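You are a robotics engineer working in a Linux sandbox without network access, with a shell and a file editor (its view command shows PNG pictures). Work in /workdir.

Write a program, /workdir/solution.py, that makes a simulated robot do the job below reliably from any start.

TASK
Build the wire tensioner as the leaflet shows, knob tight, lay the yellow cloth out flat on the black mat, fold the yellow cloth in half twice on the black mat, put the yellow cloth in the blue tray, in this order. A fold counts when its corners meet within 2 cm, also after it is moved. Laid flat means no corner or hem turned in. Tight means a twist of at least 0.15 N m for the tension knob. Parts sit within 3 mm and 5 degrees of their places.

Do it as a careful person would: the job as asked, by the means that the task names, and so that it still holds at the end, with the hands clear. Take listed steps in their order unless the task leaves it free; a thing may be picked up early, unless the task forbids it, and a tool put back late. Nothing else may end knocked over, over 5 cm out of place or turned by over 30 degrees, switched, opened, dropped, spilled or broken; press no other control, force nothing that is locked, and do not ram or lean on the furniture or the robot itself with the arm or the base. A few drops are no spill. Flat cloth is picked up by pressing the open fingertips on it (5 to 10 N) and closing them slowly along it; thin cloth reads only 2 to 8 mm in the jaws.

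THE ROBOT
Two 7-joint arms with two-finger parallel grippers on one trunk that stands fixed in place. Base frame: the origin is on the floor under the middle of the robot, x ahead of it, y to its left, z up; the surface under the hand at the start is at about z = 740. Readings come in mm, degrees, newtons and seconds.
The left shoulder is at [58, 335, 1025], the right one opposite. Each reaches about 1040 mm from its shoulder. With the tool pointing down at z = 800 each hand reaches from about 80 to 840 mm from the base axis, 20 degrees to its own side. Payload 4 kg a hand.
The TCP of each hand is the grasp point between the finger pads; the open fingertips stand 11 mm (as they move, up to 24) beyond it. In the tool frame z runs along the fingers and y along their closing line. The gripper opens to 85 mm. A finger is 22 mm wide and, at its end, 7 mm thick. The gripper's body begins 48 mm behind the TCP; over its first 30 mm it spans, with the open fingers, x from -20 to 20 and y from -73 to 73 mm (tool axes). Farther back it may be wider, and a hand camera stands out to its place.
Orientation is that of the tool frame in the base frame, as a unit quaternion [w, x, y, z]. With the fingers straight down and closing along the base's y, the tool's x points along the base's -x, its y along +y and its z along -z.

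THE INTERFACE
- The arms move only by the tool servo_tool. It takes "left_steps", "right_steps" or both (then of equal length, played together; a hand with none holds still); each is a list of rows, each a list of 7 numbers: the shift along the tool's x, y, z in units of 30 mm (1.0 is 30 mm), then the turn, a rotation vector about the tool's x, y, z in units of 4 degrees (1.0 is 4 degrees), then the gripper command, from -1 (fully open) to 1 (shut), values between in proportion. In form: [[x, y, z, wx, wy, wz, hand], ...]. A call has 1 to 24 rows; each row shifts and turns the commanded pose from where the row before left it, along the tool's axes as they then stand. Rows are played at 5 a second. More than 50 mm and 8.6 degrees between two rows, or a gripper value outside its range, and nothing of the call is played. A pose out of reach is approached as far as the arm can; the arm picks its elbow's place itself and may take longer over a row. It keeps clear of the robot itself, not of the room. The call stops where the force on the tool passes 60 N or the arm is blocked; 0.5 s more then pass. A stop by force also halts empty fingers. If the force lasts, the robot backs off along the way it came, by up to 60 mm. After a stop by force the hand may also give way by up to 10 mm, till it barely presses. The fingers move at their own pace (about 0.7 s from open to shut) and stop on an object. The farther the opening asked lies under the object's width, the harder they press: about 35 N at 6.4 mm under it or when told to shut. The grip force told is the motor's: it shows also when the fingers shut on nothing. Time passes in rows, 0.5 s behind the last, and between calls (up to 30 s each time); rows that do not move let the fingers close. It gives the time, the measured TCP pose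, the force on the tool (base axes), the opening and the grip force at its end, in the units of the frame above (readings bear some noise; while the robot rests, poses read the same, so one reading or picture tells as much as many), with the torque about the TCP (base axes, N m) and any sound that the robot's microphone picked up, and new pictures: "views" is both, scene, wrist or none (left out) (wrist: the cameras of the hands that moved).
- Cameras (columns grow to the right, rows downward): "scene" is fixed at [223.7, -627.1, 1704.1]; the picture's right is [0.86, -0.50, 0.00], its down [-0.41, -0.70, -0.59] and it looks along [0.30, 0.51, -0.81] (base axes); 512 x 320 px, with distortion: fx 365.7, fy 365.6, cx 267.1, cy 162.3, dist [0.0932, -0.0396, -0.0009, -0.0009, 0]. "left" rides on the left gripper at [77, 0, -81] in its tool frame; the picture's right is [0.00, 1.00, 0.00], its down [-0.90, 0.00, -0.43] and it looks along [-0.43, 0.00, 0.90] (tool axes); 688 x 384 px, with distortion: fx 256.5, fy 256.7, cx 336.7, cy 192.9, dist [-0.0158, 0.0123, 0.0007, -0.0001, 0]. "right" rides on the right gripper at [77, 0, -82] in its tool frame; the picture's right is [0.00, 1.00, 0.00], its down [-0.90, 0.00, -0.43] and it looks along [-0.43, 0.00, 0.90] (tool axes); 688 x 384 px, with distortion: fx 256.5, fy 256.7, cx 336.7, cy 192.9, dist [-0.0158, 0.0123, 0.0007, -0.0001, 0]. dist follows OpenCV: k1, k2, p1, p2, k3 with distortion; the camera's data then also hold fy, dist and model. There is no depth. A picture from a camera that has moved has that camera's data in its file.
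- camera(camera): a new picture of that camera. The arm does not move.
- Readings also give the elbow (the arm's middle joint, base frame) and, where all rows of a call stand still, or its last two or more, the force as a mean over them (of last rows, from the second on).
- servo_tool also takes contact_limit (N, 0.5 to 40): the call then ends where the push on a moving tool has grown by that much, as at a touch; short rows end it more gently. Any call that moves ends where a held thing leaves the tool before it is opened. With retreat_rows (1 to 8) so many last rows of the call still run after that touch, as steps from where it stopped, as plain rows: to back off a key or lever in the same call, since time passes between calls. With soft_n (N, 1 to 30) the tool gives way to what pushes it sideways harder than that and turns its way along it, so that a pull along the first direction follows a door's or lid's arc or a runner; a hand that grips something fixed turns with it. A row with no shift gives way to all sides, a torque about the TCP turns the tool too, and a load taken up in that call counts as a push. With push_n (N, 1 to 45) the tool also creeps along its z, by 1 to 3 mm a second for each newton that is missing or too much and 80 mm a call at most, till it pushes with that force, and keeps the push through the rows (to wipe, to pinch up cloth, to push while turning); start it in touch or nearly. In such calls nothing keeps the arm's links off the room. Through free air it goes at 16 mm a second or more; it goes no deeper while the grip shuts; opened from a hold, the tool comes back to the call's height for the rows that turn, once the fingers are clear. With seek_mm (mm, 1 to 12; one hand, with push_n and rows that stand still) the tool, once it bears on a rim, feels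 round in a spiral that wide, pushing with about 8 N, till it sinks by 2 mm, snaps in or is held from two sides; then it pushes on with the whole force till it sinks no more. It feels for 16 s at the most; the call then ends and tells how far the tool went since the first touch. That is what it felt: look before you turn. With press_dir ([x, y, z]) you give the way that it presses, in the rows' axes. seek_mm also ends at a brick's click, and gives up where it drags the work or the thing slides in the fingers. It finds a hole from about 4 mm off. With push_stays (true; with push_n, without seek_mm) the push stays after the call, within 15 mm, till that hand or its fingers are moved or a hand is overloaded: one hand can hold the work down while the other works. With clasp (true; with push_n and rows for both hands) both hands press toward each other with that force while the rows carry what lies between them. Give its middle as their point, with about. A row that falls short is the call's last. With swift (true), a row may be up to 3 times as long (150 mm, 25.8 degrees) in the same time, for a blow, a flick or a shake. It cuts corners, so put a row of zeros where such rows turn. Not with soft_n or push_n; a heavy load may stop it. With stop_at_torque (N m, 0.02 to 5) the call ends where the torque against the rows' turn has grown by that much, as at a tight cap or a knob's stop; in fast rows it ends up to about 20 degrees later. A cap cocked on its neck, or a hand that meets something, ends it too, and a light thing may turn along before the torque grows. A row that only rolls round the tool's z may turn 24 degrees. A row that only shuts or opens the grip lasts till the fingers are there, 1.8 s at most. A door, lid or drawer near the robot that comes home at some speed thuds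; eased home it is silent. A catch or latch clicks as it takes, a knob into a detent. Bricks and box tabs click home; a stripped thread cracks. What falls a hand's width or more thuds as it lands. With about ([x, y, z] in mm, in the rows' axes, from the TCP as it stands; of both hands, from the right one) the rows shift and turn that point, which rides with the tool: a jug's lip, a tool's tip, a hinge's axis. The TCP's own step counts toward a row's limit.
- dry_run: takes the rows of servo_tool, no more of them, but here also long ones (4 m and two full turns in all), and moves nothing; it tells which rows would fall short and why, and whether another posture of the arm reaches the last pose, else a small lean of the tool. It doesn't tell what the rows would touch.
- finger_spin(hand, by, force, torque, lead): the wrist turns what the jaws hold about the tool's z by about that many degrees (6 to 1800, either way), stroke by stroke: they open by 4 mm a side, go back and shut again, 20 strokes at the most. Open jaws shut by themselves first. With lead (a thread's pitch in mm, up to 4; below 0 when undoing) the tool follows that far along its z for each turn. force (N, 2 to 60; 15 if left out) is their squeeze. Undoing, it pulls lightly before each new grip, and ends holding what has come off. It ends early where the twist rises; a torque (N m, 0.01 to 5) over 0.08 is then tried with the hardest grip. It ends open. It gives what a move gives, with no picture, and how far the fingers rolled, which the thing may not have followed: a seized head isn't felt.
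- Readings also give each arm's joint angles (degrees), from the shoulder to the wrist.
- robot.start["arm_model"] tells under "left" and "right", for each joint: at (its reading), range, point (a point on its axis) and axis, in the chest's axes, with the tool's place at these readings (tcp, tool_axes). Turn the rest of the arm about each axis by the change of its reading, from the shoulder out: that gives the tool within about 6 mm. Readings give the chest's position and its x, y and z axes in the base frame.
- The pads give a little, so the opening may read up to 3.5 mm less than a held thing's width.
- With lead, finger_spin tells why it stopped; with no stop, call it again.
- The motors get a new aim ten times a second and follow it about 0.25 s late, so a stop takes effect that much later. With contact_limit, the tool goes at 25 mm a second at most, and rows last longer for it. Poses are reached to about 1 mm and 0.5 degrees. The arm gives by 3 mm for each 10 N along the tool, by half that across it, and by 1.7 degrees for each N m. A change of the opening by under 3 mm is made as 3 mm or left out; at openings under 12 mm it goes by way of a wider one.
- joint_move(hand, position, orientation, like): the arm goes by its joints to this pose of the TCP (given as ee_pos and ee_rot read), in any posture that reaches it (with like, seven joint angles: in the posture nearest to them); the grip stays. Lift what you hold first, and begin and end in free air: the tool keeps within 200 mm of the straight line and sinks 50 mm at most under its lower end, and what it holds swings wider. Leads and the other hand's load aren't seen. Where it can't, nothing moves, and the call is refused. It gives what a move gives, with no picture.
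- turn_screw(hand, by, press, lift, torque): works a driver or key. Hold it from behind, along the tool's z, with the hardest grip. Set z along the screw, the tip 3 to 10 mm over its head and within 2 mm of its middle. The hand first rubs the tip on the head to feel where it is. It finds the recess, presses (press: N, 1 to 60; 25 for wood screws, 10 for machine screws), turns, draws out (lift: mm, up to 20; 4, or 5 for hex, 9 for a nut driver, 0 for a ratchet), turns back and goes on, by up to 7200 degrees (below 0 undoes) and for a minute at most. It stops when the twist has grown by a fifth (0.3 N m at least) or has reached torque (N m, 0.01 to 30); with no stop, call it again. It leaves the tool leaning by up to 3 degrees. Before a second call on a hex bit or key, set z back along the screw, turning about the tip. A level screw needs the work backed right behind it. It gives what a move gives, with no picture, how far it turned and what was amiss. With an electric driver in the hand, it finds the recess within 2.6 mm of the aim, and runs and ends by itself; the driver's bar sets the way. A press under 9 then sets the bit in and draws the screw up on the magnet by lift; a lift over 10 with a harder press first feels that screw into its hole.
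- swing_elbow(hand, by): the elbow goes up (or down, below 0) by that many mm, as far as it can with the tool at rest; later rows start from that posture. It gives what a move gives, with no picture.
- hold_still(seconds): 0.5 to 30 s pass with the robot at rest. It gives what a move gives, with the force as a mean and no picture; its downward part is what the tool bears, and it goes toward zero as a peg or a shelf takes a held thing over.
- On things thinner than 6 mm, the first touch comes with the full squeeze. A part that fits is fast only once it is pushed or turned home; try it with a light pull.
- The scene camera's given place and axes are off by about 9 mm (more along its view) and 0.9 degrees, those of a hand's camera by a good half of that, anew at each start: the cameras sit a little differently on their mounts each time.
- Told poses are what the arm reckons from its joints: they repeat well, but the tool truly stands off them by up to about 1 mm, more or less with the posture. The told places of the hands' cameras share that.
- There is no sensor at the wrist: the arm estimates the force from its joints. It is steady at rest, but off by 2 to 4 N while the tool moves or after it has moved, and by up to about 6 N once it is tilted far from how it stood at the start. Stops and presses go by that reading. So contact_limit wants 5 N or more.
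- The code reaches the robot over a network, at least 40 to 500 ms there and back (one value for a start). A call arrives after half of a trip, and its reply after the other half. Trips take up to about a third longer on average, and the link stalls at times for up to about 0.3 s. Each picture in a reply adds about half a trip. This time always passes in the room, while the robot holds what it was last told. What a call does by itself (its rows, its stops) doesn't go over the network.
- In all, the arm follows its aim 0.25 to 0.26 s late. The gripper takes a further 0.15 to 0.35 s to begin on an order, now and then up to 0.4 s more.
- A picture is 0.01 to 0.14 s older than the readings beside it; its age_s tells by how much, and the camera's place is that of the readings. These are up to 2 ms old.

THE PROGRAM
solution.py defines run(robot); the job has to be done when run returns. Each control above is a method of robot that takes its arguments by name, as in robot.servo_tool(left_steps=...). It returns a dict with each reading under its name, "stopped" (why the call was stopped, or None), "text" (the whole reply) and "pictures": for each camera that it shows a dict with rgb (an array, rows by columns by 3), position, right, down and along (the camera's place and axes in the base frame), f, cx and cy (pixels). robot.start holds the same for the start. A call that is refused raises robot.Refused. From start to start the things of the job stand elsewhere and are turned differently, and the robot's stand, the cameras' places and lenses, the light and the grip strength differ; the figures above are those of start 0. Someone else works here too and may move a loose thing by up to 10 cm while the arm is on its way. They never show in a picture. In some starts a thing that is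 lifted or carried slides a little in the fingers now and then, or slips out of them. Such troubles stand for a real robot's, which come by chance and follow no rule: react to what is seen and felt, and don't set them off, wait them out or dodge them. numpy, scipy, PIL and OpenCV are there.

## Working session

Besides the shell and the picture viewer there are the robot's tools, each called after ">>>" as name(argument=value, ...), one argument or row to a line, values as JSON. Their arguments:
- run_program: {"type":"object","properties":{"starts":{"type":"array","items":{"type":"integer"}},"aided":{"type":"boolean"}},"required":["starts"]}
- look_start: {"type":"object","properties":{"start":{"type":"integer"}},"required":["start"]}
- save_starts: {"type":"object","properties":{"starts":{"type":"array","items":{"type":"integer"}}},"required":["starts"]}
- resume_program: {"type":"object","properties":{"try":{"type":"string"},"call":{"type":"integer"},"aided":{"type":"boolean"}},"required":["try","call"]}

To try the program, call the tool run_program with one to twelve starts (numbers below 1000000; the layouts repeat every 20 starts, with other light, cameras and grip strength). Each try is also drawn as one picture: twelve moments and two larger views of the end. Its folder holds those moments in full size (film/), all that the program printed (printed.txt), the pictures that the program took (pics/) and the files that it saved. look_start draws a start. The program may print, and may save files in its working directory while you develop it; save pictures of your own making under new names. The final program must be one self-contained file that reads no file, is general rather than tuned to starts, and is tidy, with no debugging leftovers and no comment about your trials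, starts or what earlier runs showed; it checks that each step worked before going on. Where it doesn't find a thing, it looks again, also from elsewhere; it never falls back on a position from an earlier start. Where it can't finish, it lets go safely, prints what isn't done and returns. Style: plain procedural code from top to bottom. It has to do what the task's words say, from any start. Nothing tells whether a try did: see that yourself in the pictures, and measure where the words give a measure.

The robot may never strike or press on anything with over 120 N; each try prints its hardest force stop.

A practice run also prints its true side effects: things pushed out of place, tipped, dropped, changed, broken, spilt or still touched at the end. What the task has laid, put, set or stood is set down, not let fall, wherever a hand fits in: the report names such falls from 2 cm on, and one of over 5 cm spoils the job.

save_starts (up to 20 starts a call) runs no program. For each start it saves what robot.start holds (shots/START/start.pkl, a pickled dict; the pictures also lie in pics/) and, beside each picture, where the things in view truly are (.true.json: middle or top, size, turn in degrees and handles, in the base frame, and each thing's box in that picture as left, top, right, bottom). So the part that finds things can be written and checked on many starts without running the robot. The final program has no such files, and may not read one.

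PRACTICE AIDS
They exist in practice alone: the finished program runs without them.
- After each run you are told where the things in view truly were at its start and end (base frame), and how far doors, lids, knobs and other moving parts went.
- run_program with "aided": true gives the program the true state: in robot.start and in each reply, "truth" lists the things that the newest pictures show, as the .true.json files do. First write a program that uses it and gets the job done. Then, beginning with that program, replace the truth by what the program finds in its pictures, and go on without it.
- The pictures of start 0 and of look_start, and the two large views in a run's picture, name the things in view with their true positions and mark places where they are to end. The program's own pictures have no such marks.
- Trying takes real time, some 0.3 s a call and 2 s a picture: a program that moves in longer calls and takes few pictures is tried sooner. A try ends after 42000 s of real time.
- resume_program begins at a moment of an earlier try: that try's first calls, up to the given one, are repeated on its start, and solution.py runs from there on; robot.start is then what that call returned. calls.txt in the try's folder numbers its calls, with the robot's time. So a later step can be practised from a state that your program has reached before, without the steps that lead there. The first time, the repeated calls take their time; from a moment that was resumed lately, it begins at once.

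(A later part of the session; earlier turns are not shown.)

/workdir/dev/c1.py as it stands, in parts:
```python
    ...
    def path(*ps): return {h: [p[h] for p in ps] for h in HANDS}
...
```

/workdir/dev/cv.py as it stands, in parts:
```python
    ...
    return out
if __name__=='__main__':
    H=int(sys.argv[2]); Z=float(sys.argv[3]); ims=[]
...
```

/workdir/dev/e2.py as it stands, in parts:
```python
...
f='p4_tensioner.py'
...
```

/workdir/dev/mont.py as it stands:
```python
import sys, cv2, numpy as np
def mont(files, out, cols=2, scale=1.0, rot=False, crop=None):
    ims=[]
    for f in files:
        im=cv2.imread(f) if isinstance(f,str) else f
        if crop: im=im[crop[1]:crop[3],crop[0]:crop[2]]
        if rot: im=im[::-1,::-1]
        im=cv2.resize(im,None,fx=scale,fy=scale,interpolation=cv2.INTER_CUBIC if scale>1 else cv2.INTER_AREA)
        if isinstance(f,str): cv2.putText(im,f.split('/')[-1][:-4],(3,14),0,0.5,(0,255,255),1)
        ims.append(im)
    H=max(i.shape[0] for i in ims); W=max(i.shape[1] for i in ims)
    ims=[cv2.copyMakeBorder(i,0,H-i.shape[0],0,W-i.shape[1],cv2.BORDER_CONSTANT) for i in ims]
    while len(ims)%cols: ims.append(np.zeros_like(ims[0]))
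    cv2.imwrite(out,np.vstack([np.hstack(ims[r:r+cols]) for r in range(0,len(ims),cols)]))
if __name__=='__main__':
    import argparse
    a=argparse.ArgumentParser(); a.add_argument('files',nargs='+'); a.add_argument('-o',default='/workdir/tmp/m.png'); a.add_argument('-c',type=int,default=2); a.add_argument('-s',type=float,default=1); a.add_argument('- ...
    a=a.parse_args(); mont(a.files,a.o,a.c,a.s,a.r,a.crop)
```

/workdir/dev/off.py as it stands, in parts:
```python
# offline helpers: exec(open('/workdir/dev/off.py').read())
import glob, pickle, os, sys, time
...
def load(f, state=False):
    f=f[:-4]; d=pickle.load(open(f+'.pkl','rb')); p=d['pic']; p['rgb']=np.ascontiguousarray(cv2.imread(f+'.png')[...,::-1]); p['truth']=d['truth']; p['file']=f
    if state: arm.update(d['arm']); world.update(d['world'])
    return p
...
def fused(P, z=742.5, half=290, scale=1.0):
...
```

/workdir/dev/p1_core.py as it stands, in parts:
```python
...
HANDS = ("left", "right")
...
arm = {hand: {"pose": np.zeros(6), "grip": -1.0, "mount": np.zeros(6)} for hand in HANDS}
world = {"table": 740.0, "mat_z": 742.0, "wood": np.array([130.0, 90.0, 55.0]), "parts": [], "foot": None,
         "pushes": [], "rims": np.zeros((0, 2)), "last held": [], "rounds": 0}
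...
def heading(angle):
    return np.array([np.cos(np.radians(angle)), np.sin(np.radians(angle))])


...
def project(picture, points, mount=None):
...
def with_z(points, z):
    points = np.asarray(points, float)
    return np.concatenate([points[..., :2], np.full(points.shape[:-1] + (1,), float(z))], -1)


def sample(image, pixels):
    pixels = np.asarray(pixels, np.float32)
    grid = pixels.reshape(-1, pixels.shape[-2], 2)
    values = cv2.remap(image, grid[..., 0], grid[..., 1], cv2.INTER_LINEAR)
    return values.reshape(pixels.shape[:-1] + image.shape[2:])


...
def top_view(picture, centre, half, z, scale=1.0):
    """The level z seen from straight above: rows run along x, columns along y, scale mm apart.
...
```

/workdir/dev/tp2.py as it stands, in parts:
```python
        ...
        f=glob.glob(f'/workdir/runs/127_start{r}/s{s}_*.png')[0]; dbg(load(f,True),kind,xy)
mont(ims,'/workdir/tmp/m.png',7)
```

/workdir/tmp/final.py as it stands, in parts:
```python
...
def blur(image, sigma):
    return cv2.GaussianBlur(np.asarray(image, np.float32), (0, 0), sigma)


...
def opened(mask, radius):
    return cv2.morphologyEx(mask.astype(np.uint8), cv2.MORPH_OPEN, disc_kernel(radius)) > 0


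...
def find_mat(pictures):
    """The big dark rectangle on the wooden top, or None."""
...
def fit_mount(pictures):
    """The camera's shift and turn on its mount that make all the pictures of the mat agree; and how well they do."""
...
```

>>> run_program(
  starts=[180,181,182,183,184,185,186,187,188,189,190,191],
)

```text
start 180: the program ran to its end; ended at 1209 s after 666 calls; force stops 0; side effects: none; picture: runs/128_start180/film.png
truly, at the start (base frame, mm): tensioner foot middle [398.0, -181.0, 791.0], turned -71.0 degrees; pressure disc middle [688.0, -153.0, 744.0], turned 79.0 degrees; felt pad middle [470.0, -303.0, 745.0], turned 131.0 degrees; felt pad middle [611.0, -285.0, 745.0], turned 156.0 degrees; pressure disc middle [634.0, -407.0, 744.0], turned 159.0 degrees; buffer sleeve middle [743.0, -267.0, 751.0], turned 164.0 degrees; thrust collar middle [453.0, -411.0, 744.0], turned 44.0 degrees; tension knob middle [607.0, -191.0, 748.0], turned -126.0 degrees; yellow cloth middle [811.0, 379.0, 760.0], its own corners [[813.0, 460.0, 781.0], [708.0, 413.0, 745.0], [788.0, 282.0, 776.0], [894.0, 334.0, 745.0]], 25% lying open; black mat top [545.0, 100.0, 742.0], turned -90.0 degrees; tray top [470.0, 471.0, 744.0], turned -89.0 degrees; blue tray middle [470.0, 471.0, 752.0], turned -89.0 degrees
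truly, at the end (base frame, mm): tensioner foot middle [400.0, -181.0, 791.0], turned -71.0 degrees; pressure disc middle [400.0, -181.0, 766.0], turned 68.0 degrees; pressure disc middle [400.0, -181.0, 794.0], turned 0.0 degrees; tension knob middle [400.0, -181.0, 837.0], turned -172.0 degrees; yellow cloth middle [477.0, 475.0, 752.0], its own corners [[421.0, 392.0, 746.0], [426.0, 391.0, 746.0], [416.0, 388.0, 749.0], [429.0, 392.0, 750.0]], 26% lying open; black mat top [545.0, 100.0, 742.0], turned -90.0 degrees; tray top [469.0, 470.0, 744.0], turned -89.0 degrees; blue tray middle [469.0, 470.0, 752.0], turned -89.0 degrees

start 181: the program ran to its end; ended at 957 s after 469 calls; force stops 0; side effects: none; picture: runs/128_start181/film.png
truly, at the start (base frame, mm): tensioner foot middle [402.0, -233.0, 791.0], turned -157.0 degrees; pressure disc middle [393.0, -350.0, 744.0], turned 137.0 degrees; felt pad middle [288.0, -354.0, 745.0], turned 46.0 degrees; felt pad middle [550.0, -394.0, 745.0], turned 79.0 degrees; pressure disc middle [550.0, -464.0, 744.0], turned 156.0 degrees; buffer sleeve middle [527.0, -237.0, 751.0], turned 157.0 degrees; thrust collar middle [288.0, -413.0, 744.0], turned -134.0 degrees; tension knob middle [431.0, -470.0, 748.0], turned 67.0 degrees; yellow cloth middle [593.0, 425.0, 760.0], its own corners [[636.0, 494.0, 781.0], [523.0, 507.0, 745.0], [524.0, 354.0, 776.0], [641.0, 344.0, 745.0]], 24% lying open; black mat top [445.0, 50.0, 742.0], turned -90.0 degrees; tray top [377.0, 417.0, 744.0], turned -89.0 degrees; blue tray middle [377.0, 417.0, 752.0], turned -89.0 degrees
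truly, at the end (base frame, mm): tensioner foot middle [405.0, -232.0, 791.0], turned -157.0 degrees; pressure disc middle [405.0, -232.0, 766.0], turned 142.0 degrees; pressure disc middle [405.0, -232.0, 794.0], turned 158.0 degrees; tension knob middle [405.0, -232.0, 837.0], turned 44.0 degrees; yellow cloth middle [382.0, 425.0, 752.0], its own corners [[325.0, 336.0, 749.0], [327.0, 339.0, 750.0], [323.0, 344.0, 750.0], [325.0, 345.0, 752.0]], 25% lying open; tray top [377.0, 417.0, 744.0], turned -89.0 degrees; blue tray middle [377.0, 417.0, 752.0], turned -89.0 degrees; white tub middle [591.0, 426.0, 760.0], turned -91.0 degrees

start 182: the program ran to its end; ended at 938 s after 511 calls; force stops 0; side effects: none; picture: runs/128_start182/film.png
truly, at the start (base frame, mm): tensioner foot middle [730.0, -352.0, 791.0], turned -84.0 degrees; pressure disc middle [565.0, -306.0, 744.0], turned -170.0 degrees; felt pad middle [549.0, -450.0, 745.0], turned -151.0 degrees; felt pad middle [720.0, -216.0, 745.0], turned -149.0 degrees; pressure disc middle [447.0, -293.0, 744.0], turned -89.0 degrees; buffer sleeve middle [615.0, -361.0, 751.0], turned -172.0 degrees; thrust collar middle [632.0, -200.0, 744.0], turned -26.0 degrees; tension knob middle [371.0, -294.0, 748.0], turned -21.0 degrees; yellow cloth middle [722.0, 377.0, 760.0], its own corners [[750.0, 453.0, 781.0], [636.0, 443.0, 745.0], [669.0, 293.0, 776.0], [785.0, 308.0, 745.0]], 25% lying open; black mat top [545.0, 50.0, 742.0], turned -90.0 degrees; tray top [473.0, 447.0, 744.0], turned -84.0 degrees; blue tray middle [473.0, 447.0, 752.0], turned -84.0 degrees; white tub middle [720.0, 377.0, 760.0], turned -79.0 degrees
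truly, at the end (base frame, mm): tensioner foot middle [731.0, -352.0, 791.0], turned -84.0 degrees; pressure disc middle [731.0, -352.0, 766.0], turned -175.0 degrees; felt pad middle [731.0, -352.0, 775.0], turned -159.0 degrees; felt pad middle [731.0, -352.0, 785.0], turned -156.0 degrees; pressure disc middle [731.0, -352.0, 794.0], turned -94.0 degrees; buffer sleeve middle [731.0, -352.0, 809.0], turned -177.0 degrees; thrust collar middle [731.0, -352.0, 824.0], turned -37.0 degrees; tension knob middle [731.0, -352.0, 837.0], turned -60.0 degrees; yellow cloth middle [478.0, 449.0, 751.0], its own corners [[426.0, 359.0, 745.0], [432.0, 359.0, 747.0], [430.0, 360.0, 748.0], [435.0, 358.0, 750.0]], 26% lying open; black mat top [545.0, 50.0, 742.0], turned -90.0 degrees; tray top [472.0, 444.0, 744.0], turned -84.0 degrees; blue tray middle [472.0, 444.0, 752.0], turned -84.0 degrees

start 183: the program ran to its end; ended at 994 s after 521 calls; force stops 0; side effects: none; picture: runs/128_start183/film.png
truly, at the start (base frame, mm): tensioner foot middle [490.0, -413.0, 791.0], turned -176.0 degrees; pressure disc middle [415.0, -210.0, 744.0], turned -37.0 degrees; felt pad middle [583.0, -259.0, 745.0], turned -68.0 degrees; felt pad middle [515.0, -241.0, 745.0], turned 12.0 degrees; pressure disc middle [647.0, -254.0, 744.0], turned 130.0 degrees; buffer sleeve middle [655.0, -356.0, 751.0], turned -46.0 degrees; thrust collar middle [652.0, -477.0, 744.0], turned 154.0 degrees; tension knob middle [749.0, -205.0, 748.0], turned -91.0 degrees; yellow cloth middle [859.0, 369.0, 760.0], its own corners [[889.0, 444.0, 781.0], [775.0, 437.0, 745.0], [804.0, 286.0, 776.0], [921.0, 298.0, 745.0]], 24% lying open; black mat top [595.0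, 50.0, 742.0], turned -90.0 degrees; tray top [522.0, 398.0, 744.0], turned -91.0 degrees; blue tray middle [522.0, 398.0, 752.0], turned -91.0 degrees
truly, at the end (base frame, mm): tensioner foot middle [492.0, -413.0, 791.0], turned -176.0 degrees; pressure disc middle [491.0, -413.0, 766.0], turned -35.0 degrees; felt pad middle [491.0, -413.0, 775.0], turned -64.0 degrees; pressure disc middle [492.0, -412.0, 794.0], turned 136.0 degrees; buffer sleeve middle [492.0, -412.0, 809.0], turned -40.0 degrees; tension knob middle [492.0, -413.0, 837.0], turned -126.0 degrees; yellow cloth middle [527.0, 412.0, 750.0], its own corners [[465.0, 321.0, 748.0], [474.0, 325.0, 751.0], [472.0, 325.0, 745.0], [468.0, 320.0, 747.0]], 27% lying open; black mat top [595.0, 50.0, 742.0], turned -90.0 degrees; tray top [522.0, 398.0, 744.0], turned -91.0 degrees; blue tray middle [522.0, 398.0, 752.0], turned -91.0 degrees

start 184: the program ran to its end; ended at 1757 s after 762 calls; force stops 0; side effects: none; picture: runs/128_start184/film.png
truly, at the start (base frame, mm): tensioner foot middle [449.0, -151.0, 793.0], turned -47.0 degrees; pressure disc middle [615.0, -355.0, 744.0], turned 159.0 degrees; felt pad middle [322.0, -369.0, 745.0], turned 55.0 degrees; felt pad middle [251.0, -208.0, 745.0], turned -72.0 degrees; pressure disc middle [372.0, -280.0, 744.0], turned -3.0 degrees; buffer sleeve middle [503.0, -319.0, 751.0], turned 49.0 degrees; thrust collar middle [314.0, -231.0, 744.0], turned -3.0 degrees; tension knob middle [619.0, -211.0, 748.0], turned 51.0 degrees; yellow cloth middle [699.0, 408.0, 760.0], its own corners [[774.0, 438.0, 781.0], [691.0, 516.0, 745.0], [601.0, 392.0, 776.0], [690.0, 315.0, 745.0]], 25% lying open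; black mat top [445.0, 100.0, 742.0], turned -90.0 degrees; tray top [351.0, 457.0, 744.0], turned -91.0 degrees; blue tray middle [351.0, 457.0, 752.0], turned -91.0 degrees; white tub middle [699.0, 410.0, 760.0], turned -127.0 degrees
truly, at the end (base frame, mm): tensioner foot middle [529.0, -118.0, 793.0], turned -40.0 degrees; pressure disc middle [529.0, -118.0, 796.0], turned 170.0 degrees; tension knob middle [529.0, -118.0, 839.0], turned 27.0 degrees; yellow cloth middle [358.0, 463.0, 752.0], its own corners [[292.0, 382.0, 746.0], [295.0, 386.0, 745.0], [305.0, 380.0, 751.0], [299.0, 380.0, 751.0]], 25% lying open; black mat top [445.0, 100.0, 742.0], turned -90.0 degrees; tray top [350.0, 456.0, 744.0], turned -91.0 degrees; blue tray middle [350.0, 456.0, 752.0], turned -91.0 degrees; white tub middle [699.0, 410.0, 760.0], turned -127.0 degrees

start 185: the program ran to its end; ended at 786 s after 437 calls; force stops 0; side effects: none; picture: runs/128_start185/film.png
truly, at the start (base frame, mm): tensioner foot middle [416.0, -389.0, 791.0], turned -11.0 degrees; pressure disc middle [308.0, -316.0, 744.0], turned -61.0 degrees; felt pad middle [314.0, -499.0, 745.0], turned 151.0 degrees; felt pad middle [328.0, -237.0, 745.0], turned 141.0 degrees; pressure disc middle [483.0, -291.0, 744.0], turned 178.0 degrees; buffer sleeve middle [630.0, -233.0, 751.0], turned -5.0 degrees; thrust collar middle [573.0, -306.0, 744.0], turned -107.0 degrees; tension knob middle [632.0, -436.0, 748.0], turned 125.0 degrees; yellow cloth middle [627.0, 359.0, 760.0], its own corners [[671.0, 427.0, 781.0], [558.0, 443.0, 745.0], [556.0, 290.0, 776.0], [673.0, 278.0, 745.0]], 24% lying open; black mat top [445.0, 0.0, 742.0], turned -90.0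 degrees; white tub middle [626.0, 360.0, 760.0], turned -91.0 degrees; blue tray middle [366.0, 401.0, 752.0], turned -83.0 degrees
truly, at the end (base frame, mm): tensioner foot middle [417.0, -389.0, 791.0], turned -11.0 degrees; pressure disc middle [417.0, -389.0, 794.0], turned -62.0 degrees; pressure disc middle [417.0, -389.0, 766.0], turned -178.0 degrees; tension knob middle [417.0, -389.0, 837.0], turned 94.0 degrees; yellow cloth middle [367.0, 408.0, 752.0], its own corners [[314.0, 316.0, 745.0], [324.0, 318.0, 747.0], [322.0, 317.0, 748.0], [325.0, 318.0, 750.0]], 25% lying open; black mat top [445.0, 0.0, 742.0], turned -90.0 degrees; tray top [366.0, 401.0, 744.0], turned -83.0 degrees; blue tray middle [366.0, 401.0, 752.0], turned -83.0 degrees; white tub middle [625.0, 360.0, 760.0], turned -92.0 degrees

start 186: the program ran to its end; ended at 6956 s after 2459 calls; force stops 0; side effects: none; picture: runs/128_start186/film.png
truly, at the start (base frame, mm): tensioner foot middle [398.0, -208.0, 791.0], turned -16.0 degrees; pressure disc middle [503.0, -188.0, 744.0], turned 84.0 degrees; felt pad middle [689.0, -308.0, 745.0], turned 39.0 degrees; felt pad middle [696.0, -168.0, 745.0], turned -150.0 degrees; pressure disc middle [487.0, -310.0, 744.0], turned 32.0 degrees; buffer sleeve middle [622.0, -183.0, 751.0], turned 45.0 degrees; thrust collar middle [594.0, -267.0, 744.0], turned -107.0 degrees; tension knob middle [392.0, -325.0, 748.0], turned 127.0 degrees; yellow cloth middle [707.0, 457.0, 760.0], its own corners [[756.0, 522.0, 781.0], [644.0, 546.0, 745.0], [632.0, 393.0, 776.0], [748.0, 373.0, 745.0]], 24% lying open; black mat top [545.0, 100.0, 742.0], turned -90.0 degrees; tray top [474.0, 465.0, 744.0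], turned -96.0 degrees; blue tray middle [474.0, 465.0, 752.0], turned -96.0 degrees; white tub middle [706.0, 458.0, 760.0], turned -95.0 degrees
truly, at the end (base frame, mm): tensioner foot middle [398.0, -207.0, 791.0], turned -16.0 degrees; pressure disc middle [398.0, -208.0, 794.0], turned 88.0 degrees; tension knob middle [398.0, -207.0, 837.0], turned 93.0 degrees; yellow cloth middle [607.0, 106.0, 748.0], its own corners [[656.0, -108.0, 743.0], [504.0, 89.0, 746.0], [670.0, 308.0, 759.0], [475.0, 115.0, 758.0]], 46% lying open; black mat top [545.0, 100.0, 742.0], turned -90.0 degrees; tray top [474.0, 465.0, 744.0], turned -96.0 degrees; blue tray middle [474.0, 465.0, 752.0], turned -96.0 degrees; white tub middle [704.0, 458.0, 760.0], turned -96.0 degrees
Not done: lay the cloth out flat, fold the cloth twice, put the cloth in the tray (the cloth does not lie flat).

start 187: the program ran to its end; ended at 957 s after 459 calls; force stops 0; side effects: none; picture: runs/128_start187/film.png
truly, at the start (base frame, mm): tensioner foot middle [486.0, -234.0, 791.0], turned 132.0 degrees; pressure disc middle [556.0, -361.0, 744.0], turned -122.0 degrees; felt pad middle [447.0, -463.0, 745.0], turned -173.0 degrees; felt pad middle [431.0, -367.0, 745.0], turned 151.0 degrees; pressure disc middle [716.0, -202.0, 744.0], turned 176.0 degrees; buffer sleeve middle [775.0, -232.0, 751.0], turned 165.0 degrees; thrust collar middle [585.0, -473.0, 744.0], turned -74.0 degrees; tension knob middle [659.0, -416.0, 748.0], turned 99.0 degrees; yellow cloth middle [771.0, 382.0, 760.0], its own corners [[839.0, 426.0, 781.0], [742.0, 486.0, 745.0], [679.0, 346.0, 776.0], [781.0, 289.0, 745.0]], 24% lying open; black mat top [595.0, 50.0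, 742.0], turned -90.0 degrees; tray top [502.0, 408.0, 744.0], turned -91.0 degrees
truly, at the end (base frame, mm): tensioner foot middle [487.0, -234.0, 791.0], turned 132.0 degrees; pressure disc middle [486.0, -234.0, 766.0], turned -125.0 degrees; felt pad middle [486.0, -234.0, 775.0], turned -173.0 degrees; pressure disc middle [487.0, -234.0, 794.0], turned 178.0 degrees; buffer sleeve middle [487.0, -234.0, 809.0], turned 167.0 degrees; tension knob middle [487.0, -234.0, 837.0], turned 63.0 degrees; yellow cloth middle [502.0, 412.0, 752.0], its own corners [[434.0, 330.0, 745.0], [436.0, 328.0, 748.0], [433.0, 331.0, 749.0], [441.0, 332.0, 753.0]], 27% lying open; black mat top [595.0, 50.0, 742.0], turned -90.0 degrees; tray top [500.0, 405.0, 744.0], turned -90.0 degrees; blue tray middle [500.0, 405.0, 752.0], turned -90.0 degrees

start 188: the program ran to its end; ended at 1048 s after 495 calls; force stops 0; side effects: none; picture: runs/128_start188/film.png
truly, at the start (base frame, mm): tensioner foot middle [299.0, -270.0, 791.0], turned 57.0 degrees; pressure disc middle [535.0, -383.0, 744.0], turned -142.0 degrees; felt pad middle [616.0, -297.0, 745.0], turned -73.0 degrees; felt pad middle [419.0, -187.0, 746.0], turned 84.0 degrees; pressure disc middle [332.0, -376.0, 744.0], turned -38.0 degrees; buffer sleeve middle [493.0, -266.0, 751.0], turned 159.0 degrees; thrust collar middle [358.0, -438.0, 744.0], turned 125.0 degrees; tension knob middle [493.0, -190.0, 748.0], turned 89.0 degrees; yellow cloth middle [733.0, 326.0, 760.0], its own corners [[756.0, 403.0, 781.0], [643.0, 388.0, 745.0], [684.0, 240.0, 776.0], [799.0, 260.0, 745.0]], 25% lying open; black mat top [445.0, 50.0, 742.0], turned -90.0 degrees; tray top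 [369.0, 403.0, 744.0], turned -91.0 degrees; tensioner leaflet middle [791.0, -278.0, 873.0], turned -96.0 degrees; white tub middle [731.0, 326.0, 760.0], turned -75.0 degrees; blue tray middle [369.0, 403.0, 752.0], turned -91.0 degrees
truly, at the end (base frame, mm): tensioner foot middle [300.0, -269.0, 791.0], turned 58.0 degrees; pressure disc middle [300.0, -269.0, 766.0], turned -141.0 degrees; felt pad middle [300.0, -269.0, 775.0], turned -77.0 degrees; felt pad middle [300.0, -269.0, 785.0], turned 82.0 degrees; pressure disc middle [300.0, -269.0, 794.0], turned -49.0 degrees; buffer sleeve middle [299.0, -269.0, 809.0], turned 157.0 degrees; tension knob middle [300.0, -269.0, 837.0], turned 46.0 degrees; yellow cloth middle [505.0, -28.0, 747.0], its own corners [[600.0, -79.0, 751.0], [597.0, -81.0, 749.0], [597.0, -84.0, 745.0], [595.0, -83.0, 743.0]], 28% lying open; black mat top [445.0, 50.0, 742.0], turned -90.0 degrees; tray top [369.0, 403.0, 744.0], turned -91.0 degrees; blue tray middle [369.0, 403.0, 752.0], turned -91.0 degrees
Not done: fold the cloth twice, put the cloth in the tray (the table's edge was not found).

start 189: the program ran to its end; ended at 1131 s after 595 calls; force stops 0; side effects: none; picture: runs/128_start189/film.png
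truly, at the start (base frame, mm): tensioner foot middle [307.0, -328.0, 793.0], turned -114.0 degrees; pressure disc middle [574.0, -379.0, 744.0], turned -83.0 degrees; felt pad middle [567.0, -441.0, 745.0], turned 128.0 degrees; felt pad middle [344.0, -442.0, 745.0], turned 28.0 degrees; pressure disc middle [482.0, -363.0, 744.0], turned -120.0 degrees; buffer sleeve middle [570.0, -521.0, 751.0], turned -25.0 degrees; thrust collar middle [432.0, -520.0, 744.0], turned 115.0 degrees; tension knob middle [344.0, -547.0, 748.0], turned 75.0 degrees; yellow cloth middle [635.0, 286.0, 760.0], its own corners [[691.0, 345.0, 781.0], [583.0, 381.0, 745.0], [553.0, 231.0, 776.0], [666.0, 198.0, 745.0]], 24% lying open; black mat top [445.0, -50.0, 742.0], turned -90.0 degrees; tray top [368.0, 315.0, 744.0], turned -93.0 degrees; blue tray middle [368.0, 315.0, 752.0], turned -93.0 degrees; white tub middle [634.0, 287.0, 760.0], turned -102.0 degrees
truly, at the end (base frame, mm): tensioner foot middle [308.0, -328.0, 793.0], turned -114.0 degrees; pressure disc middle [308.0, -328.0, 767.0], turned -89.0 degrees; felt pad middle [308.0, -328.0, 786.0], turned 122.0 degrees; felt pad middle [308.0, -327.0, 776.0], turned 22.0 degrees; pressure disc middle [308.0, -328.0, 795.0], turned -129.0 degrees; buffer sleeve middle [308.0, -328.0, 810.0], turned -30.0 degrees; tension knob middle [308.0, -329.0, 838.0], turned 40.0 degrees; yellow cloth middle [369.0, 326.0, 751.0], its own corners [[309.0, 236.0, 761.0], [308.0, 238.0, 750.0], [307.0, 245.0, 748.0], [308.0, 248.0, 745.0]], 27% lying open; black mat top [445.0, -50.0, 742.0], turned -90.0 degrees; tray top [366.0, 313.0, 744.0], turned -93.0 degrees; blue tray middle [366.0, 313.0, 752.0], turned -93.0 degrees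; white tub middle [634.0, 287.0, 760.0], turned -102.0 degrees

start 190: the program ran to its end; ended at 1389 s after 673 calls; force stops 0; side effects: none; picture: runs/128_start190/film.png
truly, at the start (base frame, mm): tensioner foot middle [468.0, -150.0, 793.0], turned -10.0 degrees; pressure disc middle [525.0, -419.0, 744.0], turned -177.0 degrees; felt pad middle [356.0, -339.0, 745.0], turned 144.0 degrees; felt pad middle [588.0, -216.0, 745.0], turned 177.0 degrees; pressure disc middle [494.0, -319.0, 744.0], turned 139.0 degrees; buffer sleeve middle [736.0, -186.0, 751.0], turned -16.0 degrees; thrust collar middle [748.0, -394.0, 744.0], turned -44.0 degrees; tension knob middle [676.0, -169.0, 748.0], turned -130.0 degrees; yellow cloth middle [824.0, 419.0, 760.0], its own corners [[891.0, 464.0, 781.0], [793.0, 523.0, 745.0], [732.0, 382.0, 776.0], [835.0, 326.0, 745.0]], 24% lying open; black mat top [545.0, 100.0, 742.0], turned -90.0 degrees; tray top [477.0, 448.0, 744.0], turned -89.0 degrees; blue tray middle [477.0, 448.0, 752.0], turned -89.0 degrees
truly, at the end (base frame, mm): tensioner foot middle [469.0, -150.0, 793.0], turned -10.0 degrees; pressure disc middle [469.0, -150.0, 795.0], turned -158.0 degrees; tension knob middle [469.0, -151.0, 838.0], turned -164.0 degrees; yellow cloth middle [489.0, 460.0, 751.0], its own corners [[437.0, 367.0, 749.0], [447.0, 374.0, 757.0], [432.0, 370.0, 745.0], [433.0, 368.0, 748.0]], 27% lying open; black mat top [545.0, 100.0, 742.0], turned -90.0 degrees; blue tray middle [476.0, 451.0, 752.0], turned -89.0 degrees

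start 191: the program ran to its end; ended at 2959 s after 1312 calls; force stops 0; side effects: none; picture: runs/128_start191/film.png
truly, at the start (base frame, mm): tensioner foot middle [377.0, -185.0, 793.0], turned 1.0 degrees; pressure disc middle [500.0, -486.0, 744.0], turned 14.0 degrees; felt pad middle [464.0, -330.0, 745.0], turned 40.0 degrees; felt pad middle [308.0, -296.0, 745.0], turned -94.0 degrees; pressure disc middle [470.0, -114.0, 746.0], turned 4.0 degrees; buffer sleeve middle [507.0, -191.0, 751.0], turned 63.0 degrees; thrust collar middle [348.0, -447.0, 744.0], turned 102.0 degrees; tension knob middle [540.0, -365.0, 748.0], turned 173.0 degrees; yellow cloth middle [688.0, 352.0, 760.0], its own corners [[736.0, 417.0, 781.0], [624.0, 439.0, 745.0], [613.0, 286.0, 776.0], [730.0, 268.0, 745.0]], 25% lying open; black mat top [445.0, 50.0, 742.0], turned -90.0 degrees; tray top [378.0, 431.0, 744.0], turned -87.0 degrees; blue tray middle [378.0, 431.0, 752.0], turned -87.0 degrees
truly, at the end (base frame, mm): tensioner foot middle [303.0, -168.0, 793.0], turned 4.0 degrees; pressure disc middle [303.0, -168.0, 796.0], turned 8.0 degrees; tension knob middle [303.0, -168.0, 839.0], turned 169.0 degrees; yellow cloth middle [383.0, 433.0, 751.0], its own corners [[315.0, 349.0, 745.0], [318.0, 349.0, 746.0], [321.0, 350.0, 751.0], [327.0, 350.0, 751.0]], 26% lying open; black mat top [445.0, 50.0, 742.0], turned -90.0 degrees; tray top [376.0, 429.0, 744.0], turned -87.0 degrees; blue tray middle [376.0, 429.0, 752.0], turned -87.0 degrees; white tub middle [687.0, 353.0, 760.0], turned -95.0 degrees
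```

```bash
cd /workdir/runs; ls 128_start188 128_start188/pics | tail -12; ls 128_start186/pics | wc -l; ls 128_start186/pics | tail -4; tail -5 128_start188/calls.txt | cut -c1-200; cat 128_start188/pics/$(ls 128_start188/pics | grep json | tail -1) | head -c 900
```

```text
536_right.json
536_right.png
539_right.json
539_right.png
541_right.json
541_right.png
544_right.json
544_right.png
547_left.json
547_left.png
549_left.json
549_left.png
1086
997_left.json
997_left.png
998_right.json
998_right.png
491 1040.5 s servo_tool
492 1041.1 s camera
493 1043.9 s servo_tool
494 1046.8 s servo_tool
495 1047.9 s servo_tool
{"position": [225.5, -8.7, 1020.5], "right": [-0.8665, 0.4991, 0.0019], "down": [0.4912, 0.8522, 0.1803], "along": [0.0883, 0.1571, -0.9836], "f": 256.5, "cx": 336.7, "cy": 192.9, "fy": 256.7, "dist": [-0.0158, 0.0123, 0.0007, -0.0001, 0], "model": "radial", "age_s": 0.046}
```

View /workdir/runs/128_start186/film.png

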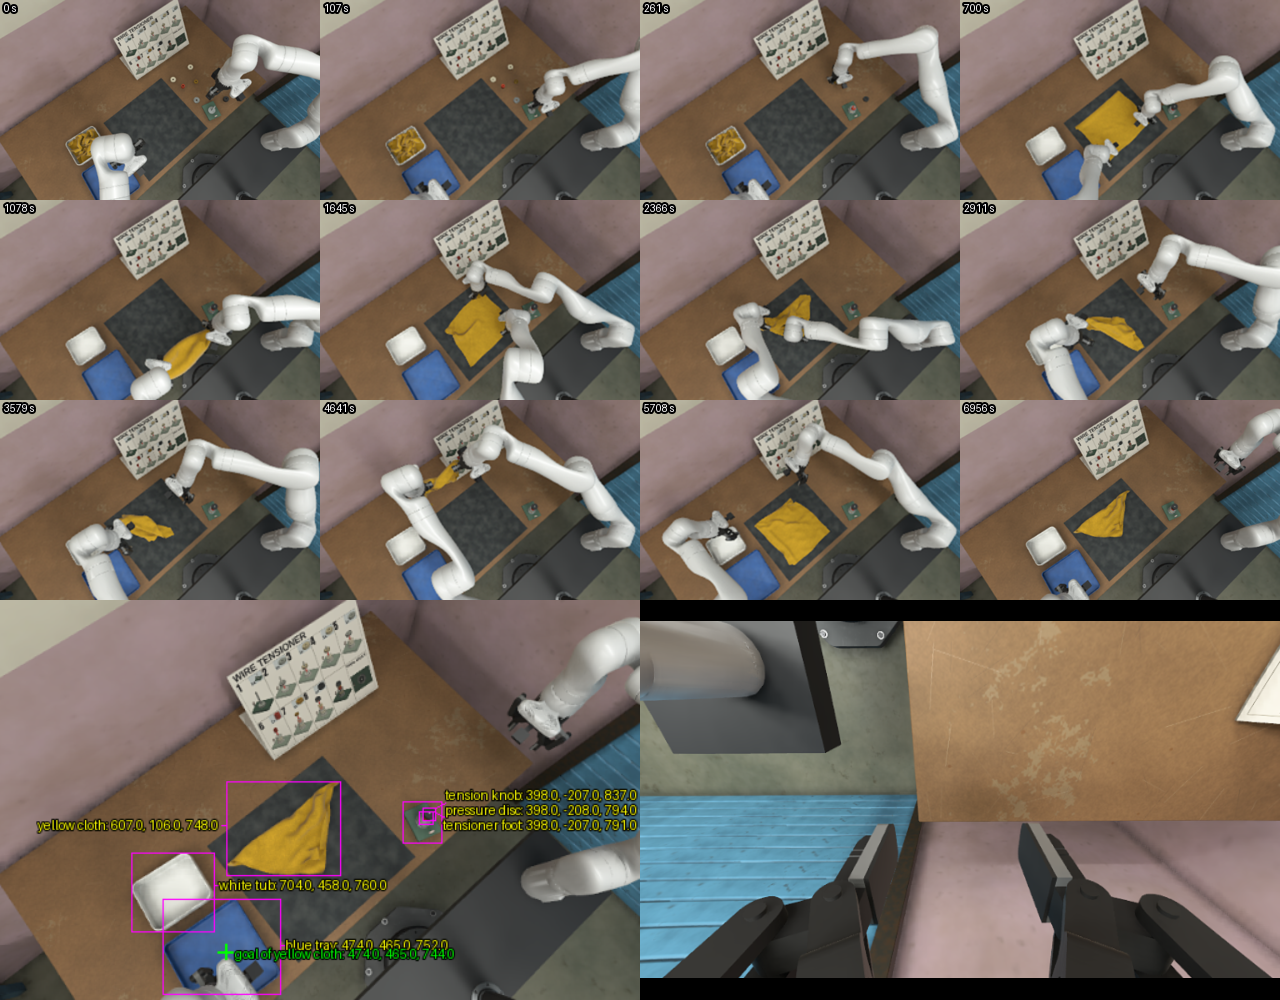

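```bash
cd /workdir/dev; cat > pv.py <<'E'
# pv.py RUN_startN first count [cols] [px]: mat views of a production run
exec(open('/workdir/dev/off.py').read())
def ppic(f,gap=85.):
    p=json.load(open(f[:-4]+'.json')); p={k:(np.array(v) if isinstance(v,list) else v) for k,v in p.items()}
    p.update(rgb=np.ascontiguousarray(cv2.imread(f)[...,::-1]),hand='left' if 'left' in f else 'right',gap=gap,file=f,truth={}); return p
def plist(run): return sorted([f for f in glob.glob(f'/workdir/runs/{run}/pics/*.png') if 'scene' not in f],key=lambda f:int(os.path.basename(f).split('_')[0]))
def views(run):
    fs=plist(run); J=[json.load(open(f[:-4]+'.json')) for f in fs]; out=[]
    for a,b,ja,jb in zip(fs,fs[1:],J,J[1:]):
        if 'left' in a and 'right' in b and abs(ja['position'][2]-1120)<12 and abs(jb['position'][2]-1120)<12 and abs(ja['position'][1]-jb['position'][1]-200)<25: out.append((a,b))
    return out
def setup(run):
    fs=plist(run)[2:12]; P=[ppic(f) for f in fs]
    for h in HANDS: arm[h]['mount']=np.zeros(6)
    world['mat']=find_mat(P[:2])
if __name__=='__main__':
    run=sys.argv[1]; V=views(run); setup(run); print(len(V),world['mat']); ims=[]; a,n=int(sys.argv[2]),int(sys.argv[3]); px=int(sys.argv[5]) if len(sys.argv)>5 else 150
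    for k,(l,r) in list(enumerate(V))[a:a+n]:
        P=[ppic(l),ppic(r)]; im,o=fused(P,half=240,scale=1.5); im=cv2.resize(im[::-1,::-1],(px,px),interpolation=cv2.INTER_AREA)
        cv2.putText(im,f'{k} '+os.path.basename(l).split('_')[0],(2,10),0,0.35,(255,255,255),1); ims.append(im)
    mont(ims,'/workdir/tmp/m.png',int(sys.argv[4]) if len(sys.argv)>4 else 12)
E
python3 pv.py 128_start186 0 84 12 140
```

```text
200 {'middle': array([542., 103.]), 'sides': array([422., 440.]), 'yaw': 0.0}
```

View /workdir/tmp/m.png

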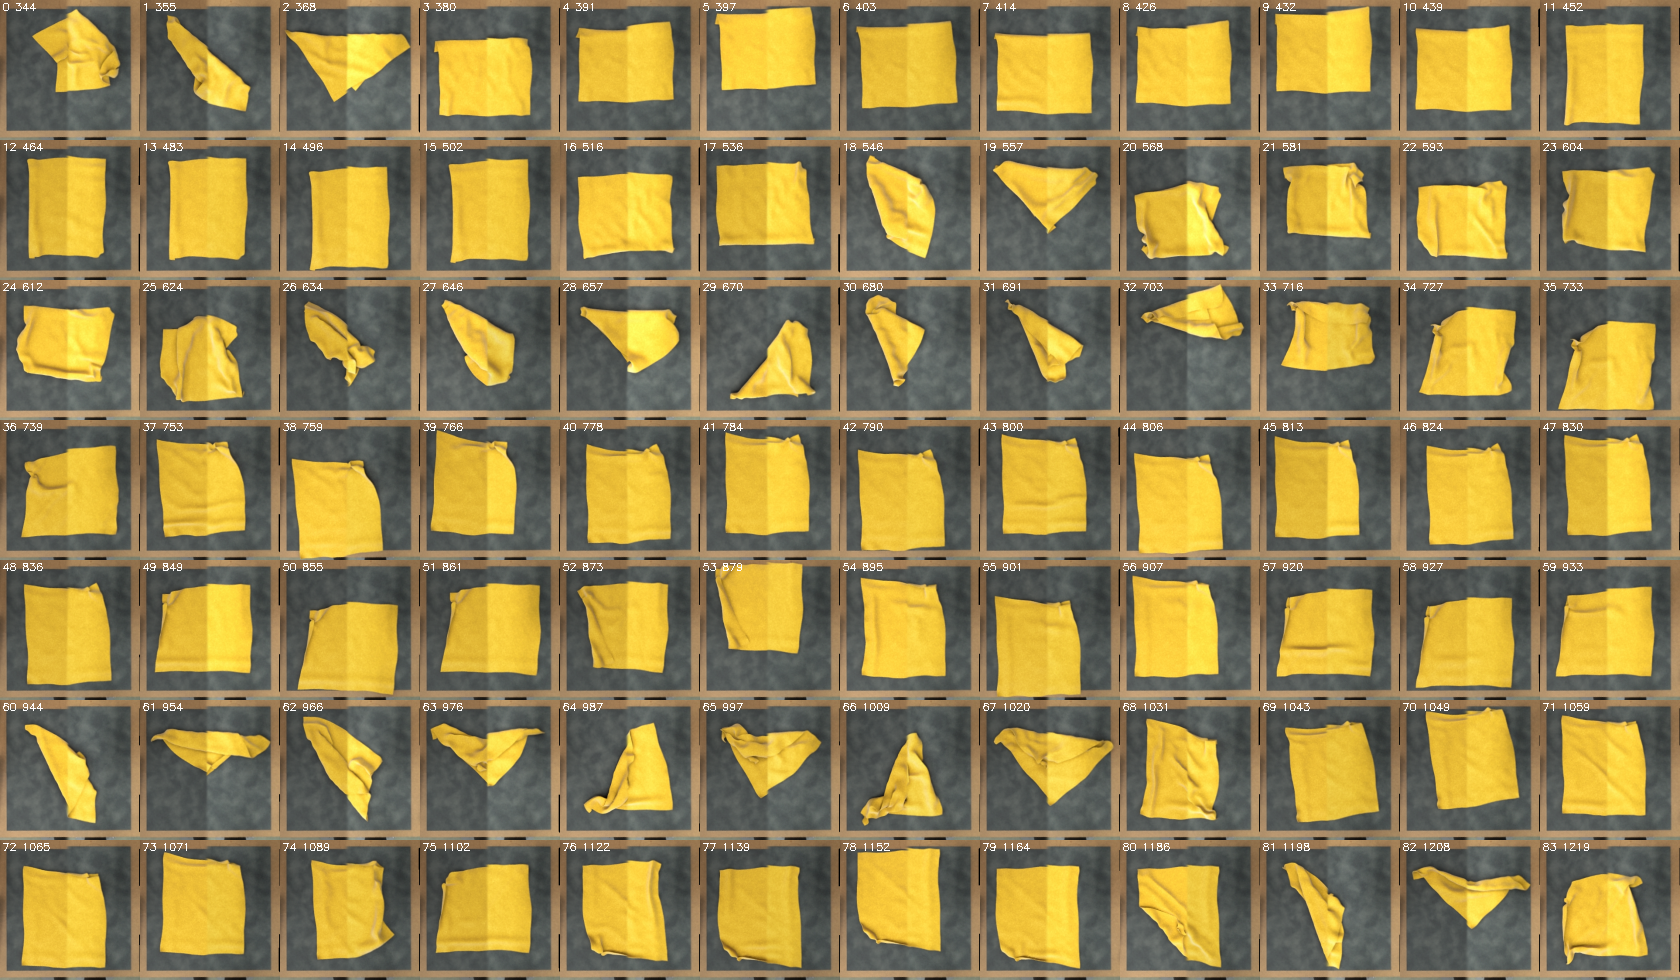

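View /workdir/runs/128_start188/pics/549_left.png

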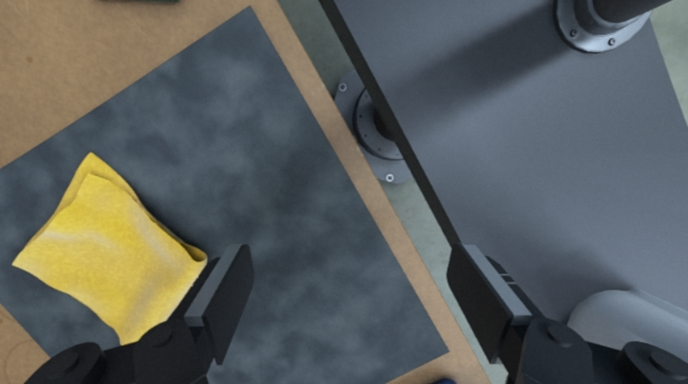

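```bash
cd /workdir/dev; cat > /tmp/t.py <<'E'
import sys; sys.argv=['x']; __name__='m'
exec(open('/workdir/dev/pv.py').read())
for s in (188,181,185,189,184):
    run=f'128_start{s}'; fs=plist(run); P=[ppic(f) for f in fs[2:14]]
    if s==188: print([(os.path.basename(p['file']),p['position'].round().tolist()) for p in P])
    setup(run); mat=world['mat']
    f=[f for f in fs if 'left' in f and abs(json.load(open(f[:-4]+'.json'))['right'][0]+0.866)<0.02 and abs(json.load(open(f[:-4]+'.json'))['position'][2]-1020)<8][0]
    picture=ppic(f)
    ahead, left = heading(mat["yaw"]), heading(mat["yaw"] + 90)
    spot = picture['position'][:2]+60*left
    places = spot - np.arange(-10, 50, 2)[:, None, None] * ahead - np.arange(0, 120, 2)[:, None] * left
    red, _, blue = np.median(sample(np.float32(picture["rgb"]), project(picture, with_z(places, 740))), axis=1).T
    print(s,mat,spot,(red-blue).round().astype(int))
E
python3 /tmp/t.py; sed -n 42,152p p2_survey.py
```

```text
[('005_left.png', [521.0, -90.0, 1202.0]), ('008_left.png', [522.0, 128.0, 1199.0]), ('010_left.png', [399.0, -160.0, 1200.0]), ('016_left.png', [352.0, -3.0, 985.0]), ('018_left.png', [521.0, -3.0, 986.0]), ('021_left.png', [436.0, -3.0, 916.0]), ('023_left.png', [361.0, 54.0, 917.0]), ('026_left.png', [455.0, -1.0, 985.0]), ('028_left.png', [511.0, 96.0, 951.0]), ('032_right.png', [358.0, 150.0, 986.0]), ('035_right.png', [527.0, 149.0, 986.0]), ('037_right.png', [441.0, 148.0, 916.0])]
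def find_mat(pictures):
    """The big dark rectangle on the wooden top, or None."""
    votes = 0
    for picture in pictures:
        rgb, valid, origin = top_view(picture, (550, 0), 500, world["mat_z"], 2.0)
        rgb = blur(rgb, 1.0) + 4
        wooden = np.log(rgb[..., 0] / rgb[..., 2]) > 0.3
        greenish = np.log(rgb[..., 1] ** 2 / (rgb[..., 0] * rgb[..., 2])) > 0.3
        dark = ~wooden & ~greenish & (rgb.max(-1) < 1.6 * rgb.min(-1)) & (rgb.mean(-1) < 135)
        votes = votes + valid * np.where(dark, 1, -1)
    labels, count = ndimage.label(opened(votes > 0, 12))
    for label in range(1, count + 1):
        region = ndimage.binary_fill_holes(labels == label)
        mat = rectangle_of(region, origin, 2.0)
        full = region.sum() * 4 / mat["sides"].prod()
        if full > 0.88 and 370 < mat["sides"].min() and mat["sides"].max() < 500 and mat["middle"][0] > 330:
            return mat
    return None


def matching_spots(pictures, mount):
    """Pixels at which two pictures show the same spot of the mat's mottling."""
    views = []
    for picture in pictures:
        arm[picture["hand"]]["mount"] = mount
        rgb, valid, origin = top_view(picture, world["mat"]["middle"], 200, world["mat_z"])
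        grey = np.log(rgb.mean(-1) + 8)
        views.append((blur(grey, 1.5) - blur(grey, 6), valid))
    matches, size, reach = [], 24, 18
    for i, j in zip(*np.triu_indices(len(pictures), 1)):
        spots = []
        for row in range(size + reach, 400 - size - reach, 22):
            for column in range(size + reach, 400 - size - reach, 22):
                near = np.s_[row - size:row + size + 1, column - size:column + size + 1]
                wide = np.s_[row - size - reach:row + size + reach + 1, column - size - reach:column + size + reach + 1]
                if not (views[i][1][near].all() and views[j][1][near].all()) or views[i][0][near].std() > 0.08:
                    continue
                fit = cv2.matchTemplate(views[j][0][wide], views[i][0][near], cv2.TM_CCOEFF_NORMED)
                a, b = np.unravel_index(fit.argmax(), fit.shape)
                if fit[a, b] > 0.7 and 0 < min(a, b) and max(a, b) < 2 * reach:
                    shift = np.array([a + vertex(fit[a - 1:a + 2, b]), b + vertex(fit[a, b - 1:b + 2])]) - reach
                    spots.append([origin + (row, column), origin + (row, column) + shift])
        if spots:
            spots = with_z(spots, world["mat_z"])
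            matches.append((i, j, project(pictures[i], spots[:, 0]), project(pictures[j], spots[:, 1])))
    return matches


def vertex(three):
    """Where the parabola through three evenly spaced values peaks, from the middle one."""
    bend = three[0] - 2 * three[1] + three[2]
    return 0.5 * (three[0] - three[2]) / bend if bend < 0 else 0.0


def fit_mount(pictures):
    """The camera's shift and turn on its mount that make all the pictures of the mat agree; and how well they do."""
    mount, spread = np.zeros(6), np.inf
    for _ in range(2):
        matches = matching_spots(pictures, mount)
        if sum(len(match[2]) for match in matches) < 30:
            return np.zeros(6), np.inf

        def errors(guess):
            apart = [on_level(pictures[i], a, world["mat_z"], guess) - on_level(pictures[j], b, world["mat_z"], guess)
                     for i, j, a, b in matches]
            return np.concatenate([np.vstack(apart)[:, :2].ravel(), guess * [0.05, 0.05, 0.05, 0.5, 0.5, 0.5]])

        fit = least_squares(errors, mount, loss="soft_l1", f_scale=0.5)
        mount, spread = fit.x, float(np.median(np.abs(fit.fun)))
    return mount, spread


def look_for_mat(hand):
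    """Look down from high up, from one place after another, till the whole mat is seen."""
    pictures = []
    for x, y in ((520, -90), (520, 130), (400, -160), (620, 60)):
        go(hand, viewing_pose((x, y), 1200, 90 * SIDE[hand], 15), step=48, within=15)
        pictures.append(shoot(hand))
        world["mat"] = find_mat(pictures) if len(pictures) > 1 else None
        if world["mat"]:
            return pictures
    raise Trouble("the black mat was not found")


def calibrate(hand):
    """Find how the hand's camera sits on its mount, from several views of the bare mat."""
    pictures = []
    for shift in (20, 60):
        for x, height, yaw in ((-85, 165, 90), (85, 165, 90), (0, 95, 90), (0, 95, 15), (0, 165, 105), (0, 130, 195)):
            go(hand, pose_at(world["mat"]["middle"] + (x, shift), world["table"] + height, yaw * SIDE[hand]))
            pictures.append(shoot(hand))
        arm[hand]["mount"], spread = fit_mount(pictures)
        log("mount", hand, arm[hand]["mount"].round(2).tolist(), spread)
        if spread < 0.6:
            return
    raise Trouble("the %s hand's camera could not be checked against the mat" % hand)


def survey():
    """Find the mat and its height, and calibrate both hand cameras on it."""
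    for hand in HANDS:
        reset_posture(hand)
    pictures = look_for_mat("left")
    world["mat_z"] = feel_surface("left", world["mat"]["middle"]) + 0.3
    world["table"] = world["mat_z"] - 2
    arm["left"]["grip"] = -1.0
    calibrate("left")
    world["mat"] = find_mat(pictures) or world["mat"]
    park("left")
    calibrate("right")
    log("mat", world["mat"], world["mat_z"])Traceback (most recent call last):
  File "/tmp/t.py", line 9, in <module>
    ahead, left = heading(mat["yaw"]), heading(mat["yaw"] + 90)
                          ~~~^^^^^^^
TypeError: 'NoneType' object is not subscriptable
```

```bash
cd /workdir/dev; cat > /tmp/t.py <<'E'
import sys; sys.argv=['x']; __name__='m'
exec(open('/workdir/dev/pv.py').read())
run='128_start188'; fs=plist(run); P=[ppic(f) for f in fs[2:11]]
world['mat']=find_mat(P[:3]); print(world['mat'])
ims=[]
for cal in (0,1):
    if cal: arm['left']['mount'],sp=fit_mount(P[3:9]); print(arm['left']['mount'],sp,find_mat(P[:3]),find_mat(P[:2]),find_mat(P))
    votes=0
    for picture in P[:3]:
        rgb, valid, origin = top_view(picture, (550, 0), 500, world["mat_z"], 2.0)
        if cal: ims.append(bgr(rgb*valid[...,None]))
        rgb = blur(rgb, 1.0) + 4
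        wooden = np.log(rgb[..., 0] / rgb[..., 2]) > 0.3
        greenish = np.log(rgb[..., 1] ** 2 / (rgb[..., 0] * rgb[..., 2])) > 0.3
        dark = ~wooden & ~greenish & (rgb.max(-1) < 1.6 * rgb.min(-1)) & (rgb.mean(-1) < 135)
        votes = votes + valid * np.where(dark, 1, -1)
        if cal: ims.append(bgr(np.dstack([valid*(60+dark*190)]*3)))
    ims.append(bgr(np.dstack([(votes>0)*120+opened(votes>0,12)*120]*3)))
mont([cv2.resize(i,(340,340)) for i in ims],'/workdir/tmp/m.png',4)
E
python3 /tmp/t.py
```

```text
{'middle': array([435.83,  55.18]), 'sides': array([436.57, 471.86]), 'yaw': -0.3218841552734375}
[-4.76  2.96  5.09  0.66 -0.24  0.44] 0.23159892362316192 {'middle': array([441.88,  51.19]), 'sides': array([432.63, 471.85]), 'yaw': -0.34308624267578125} None {'middle': array([444.67,  55.15]), 'sides': array([426.87, 479.84]), 'yaw': -0.31308746337890625}
```

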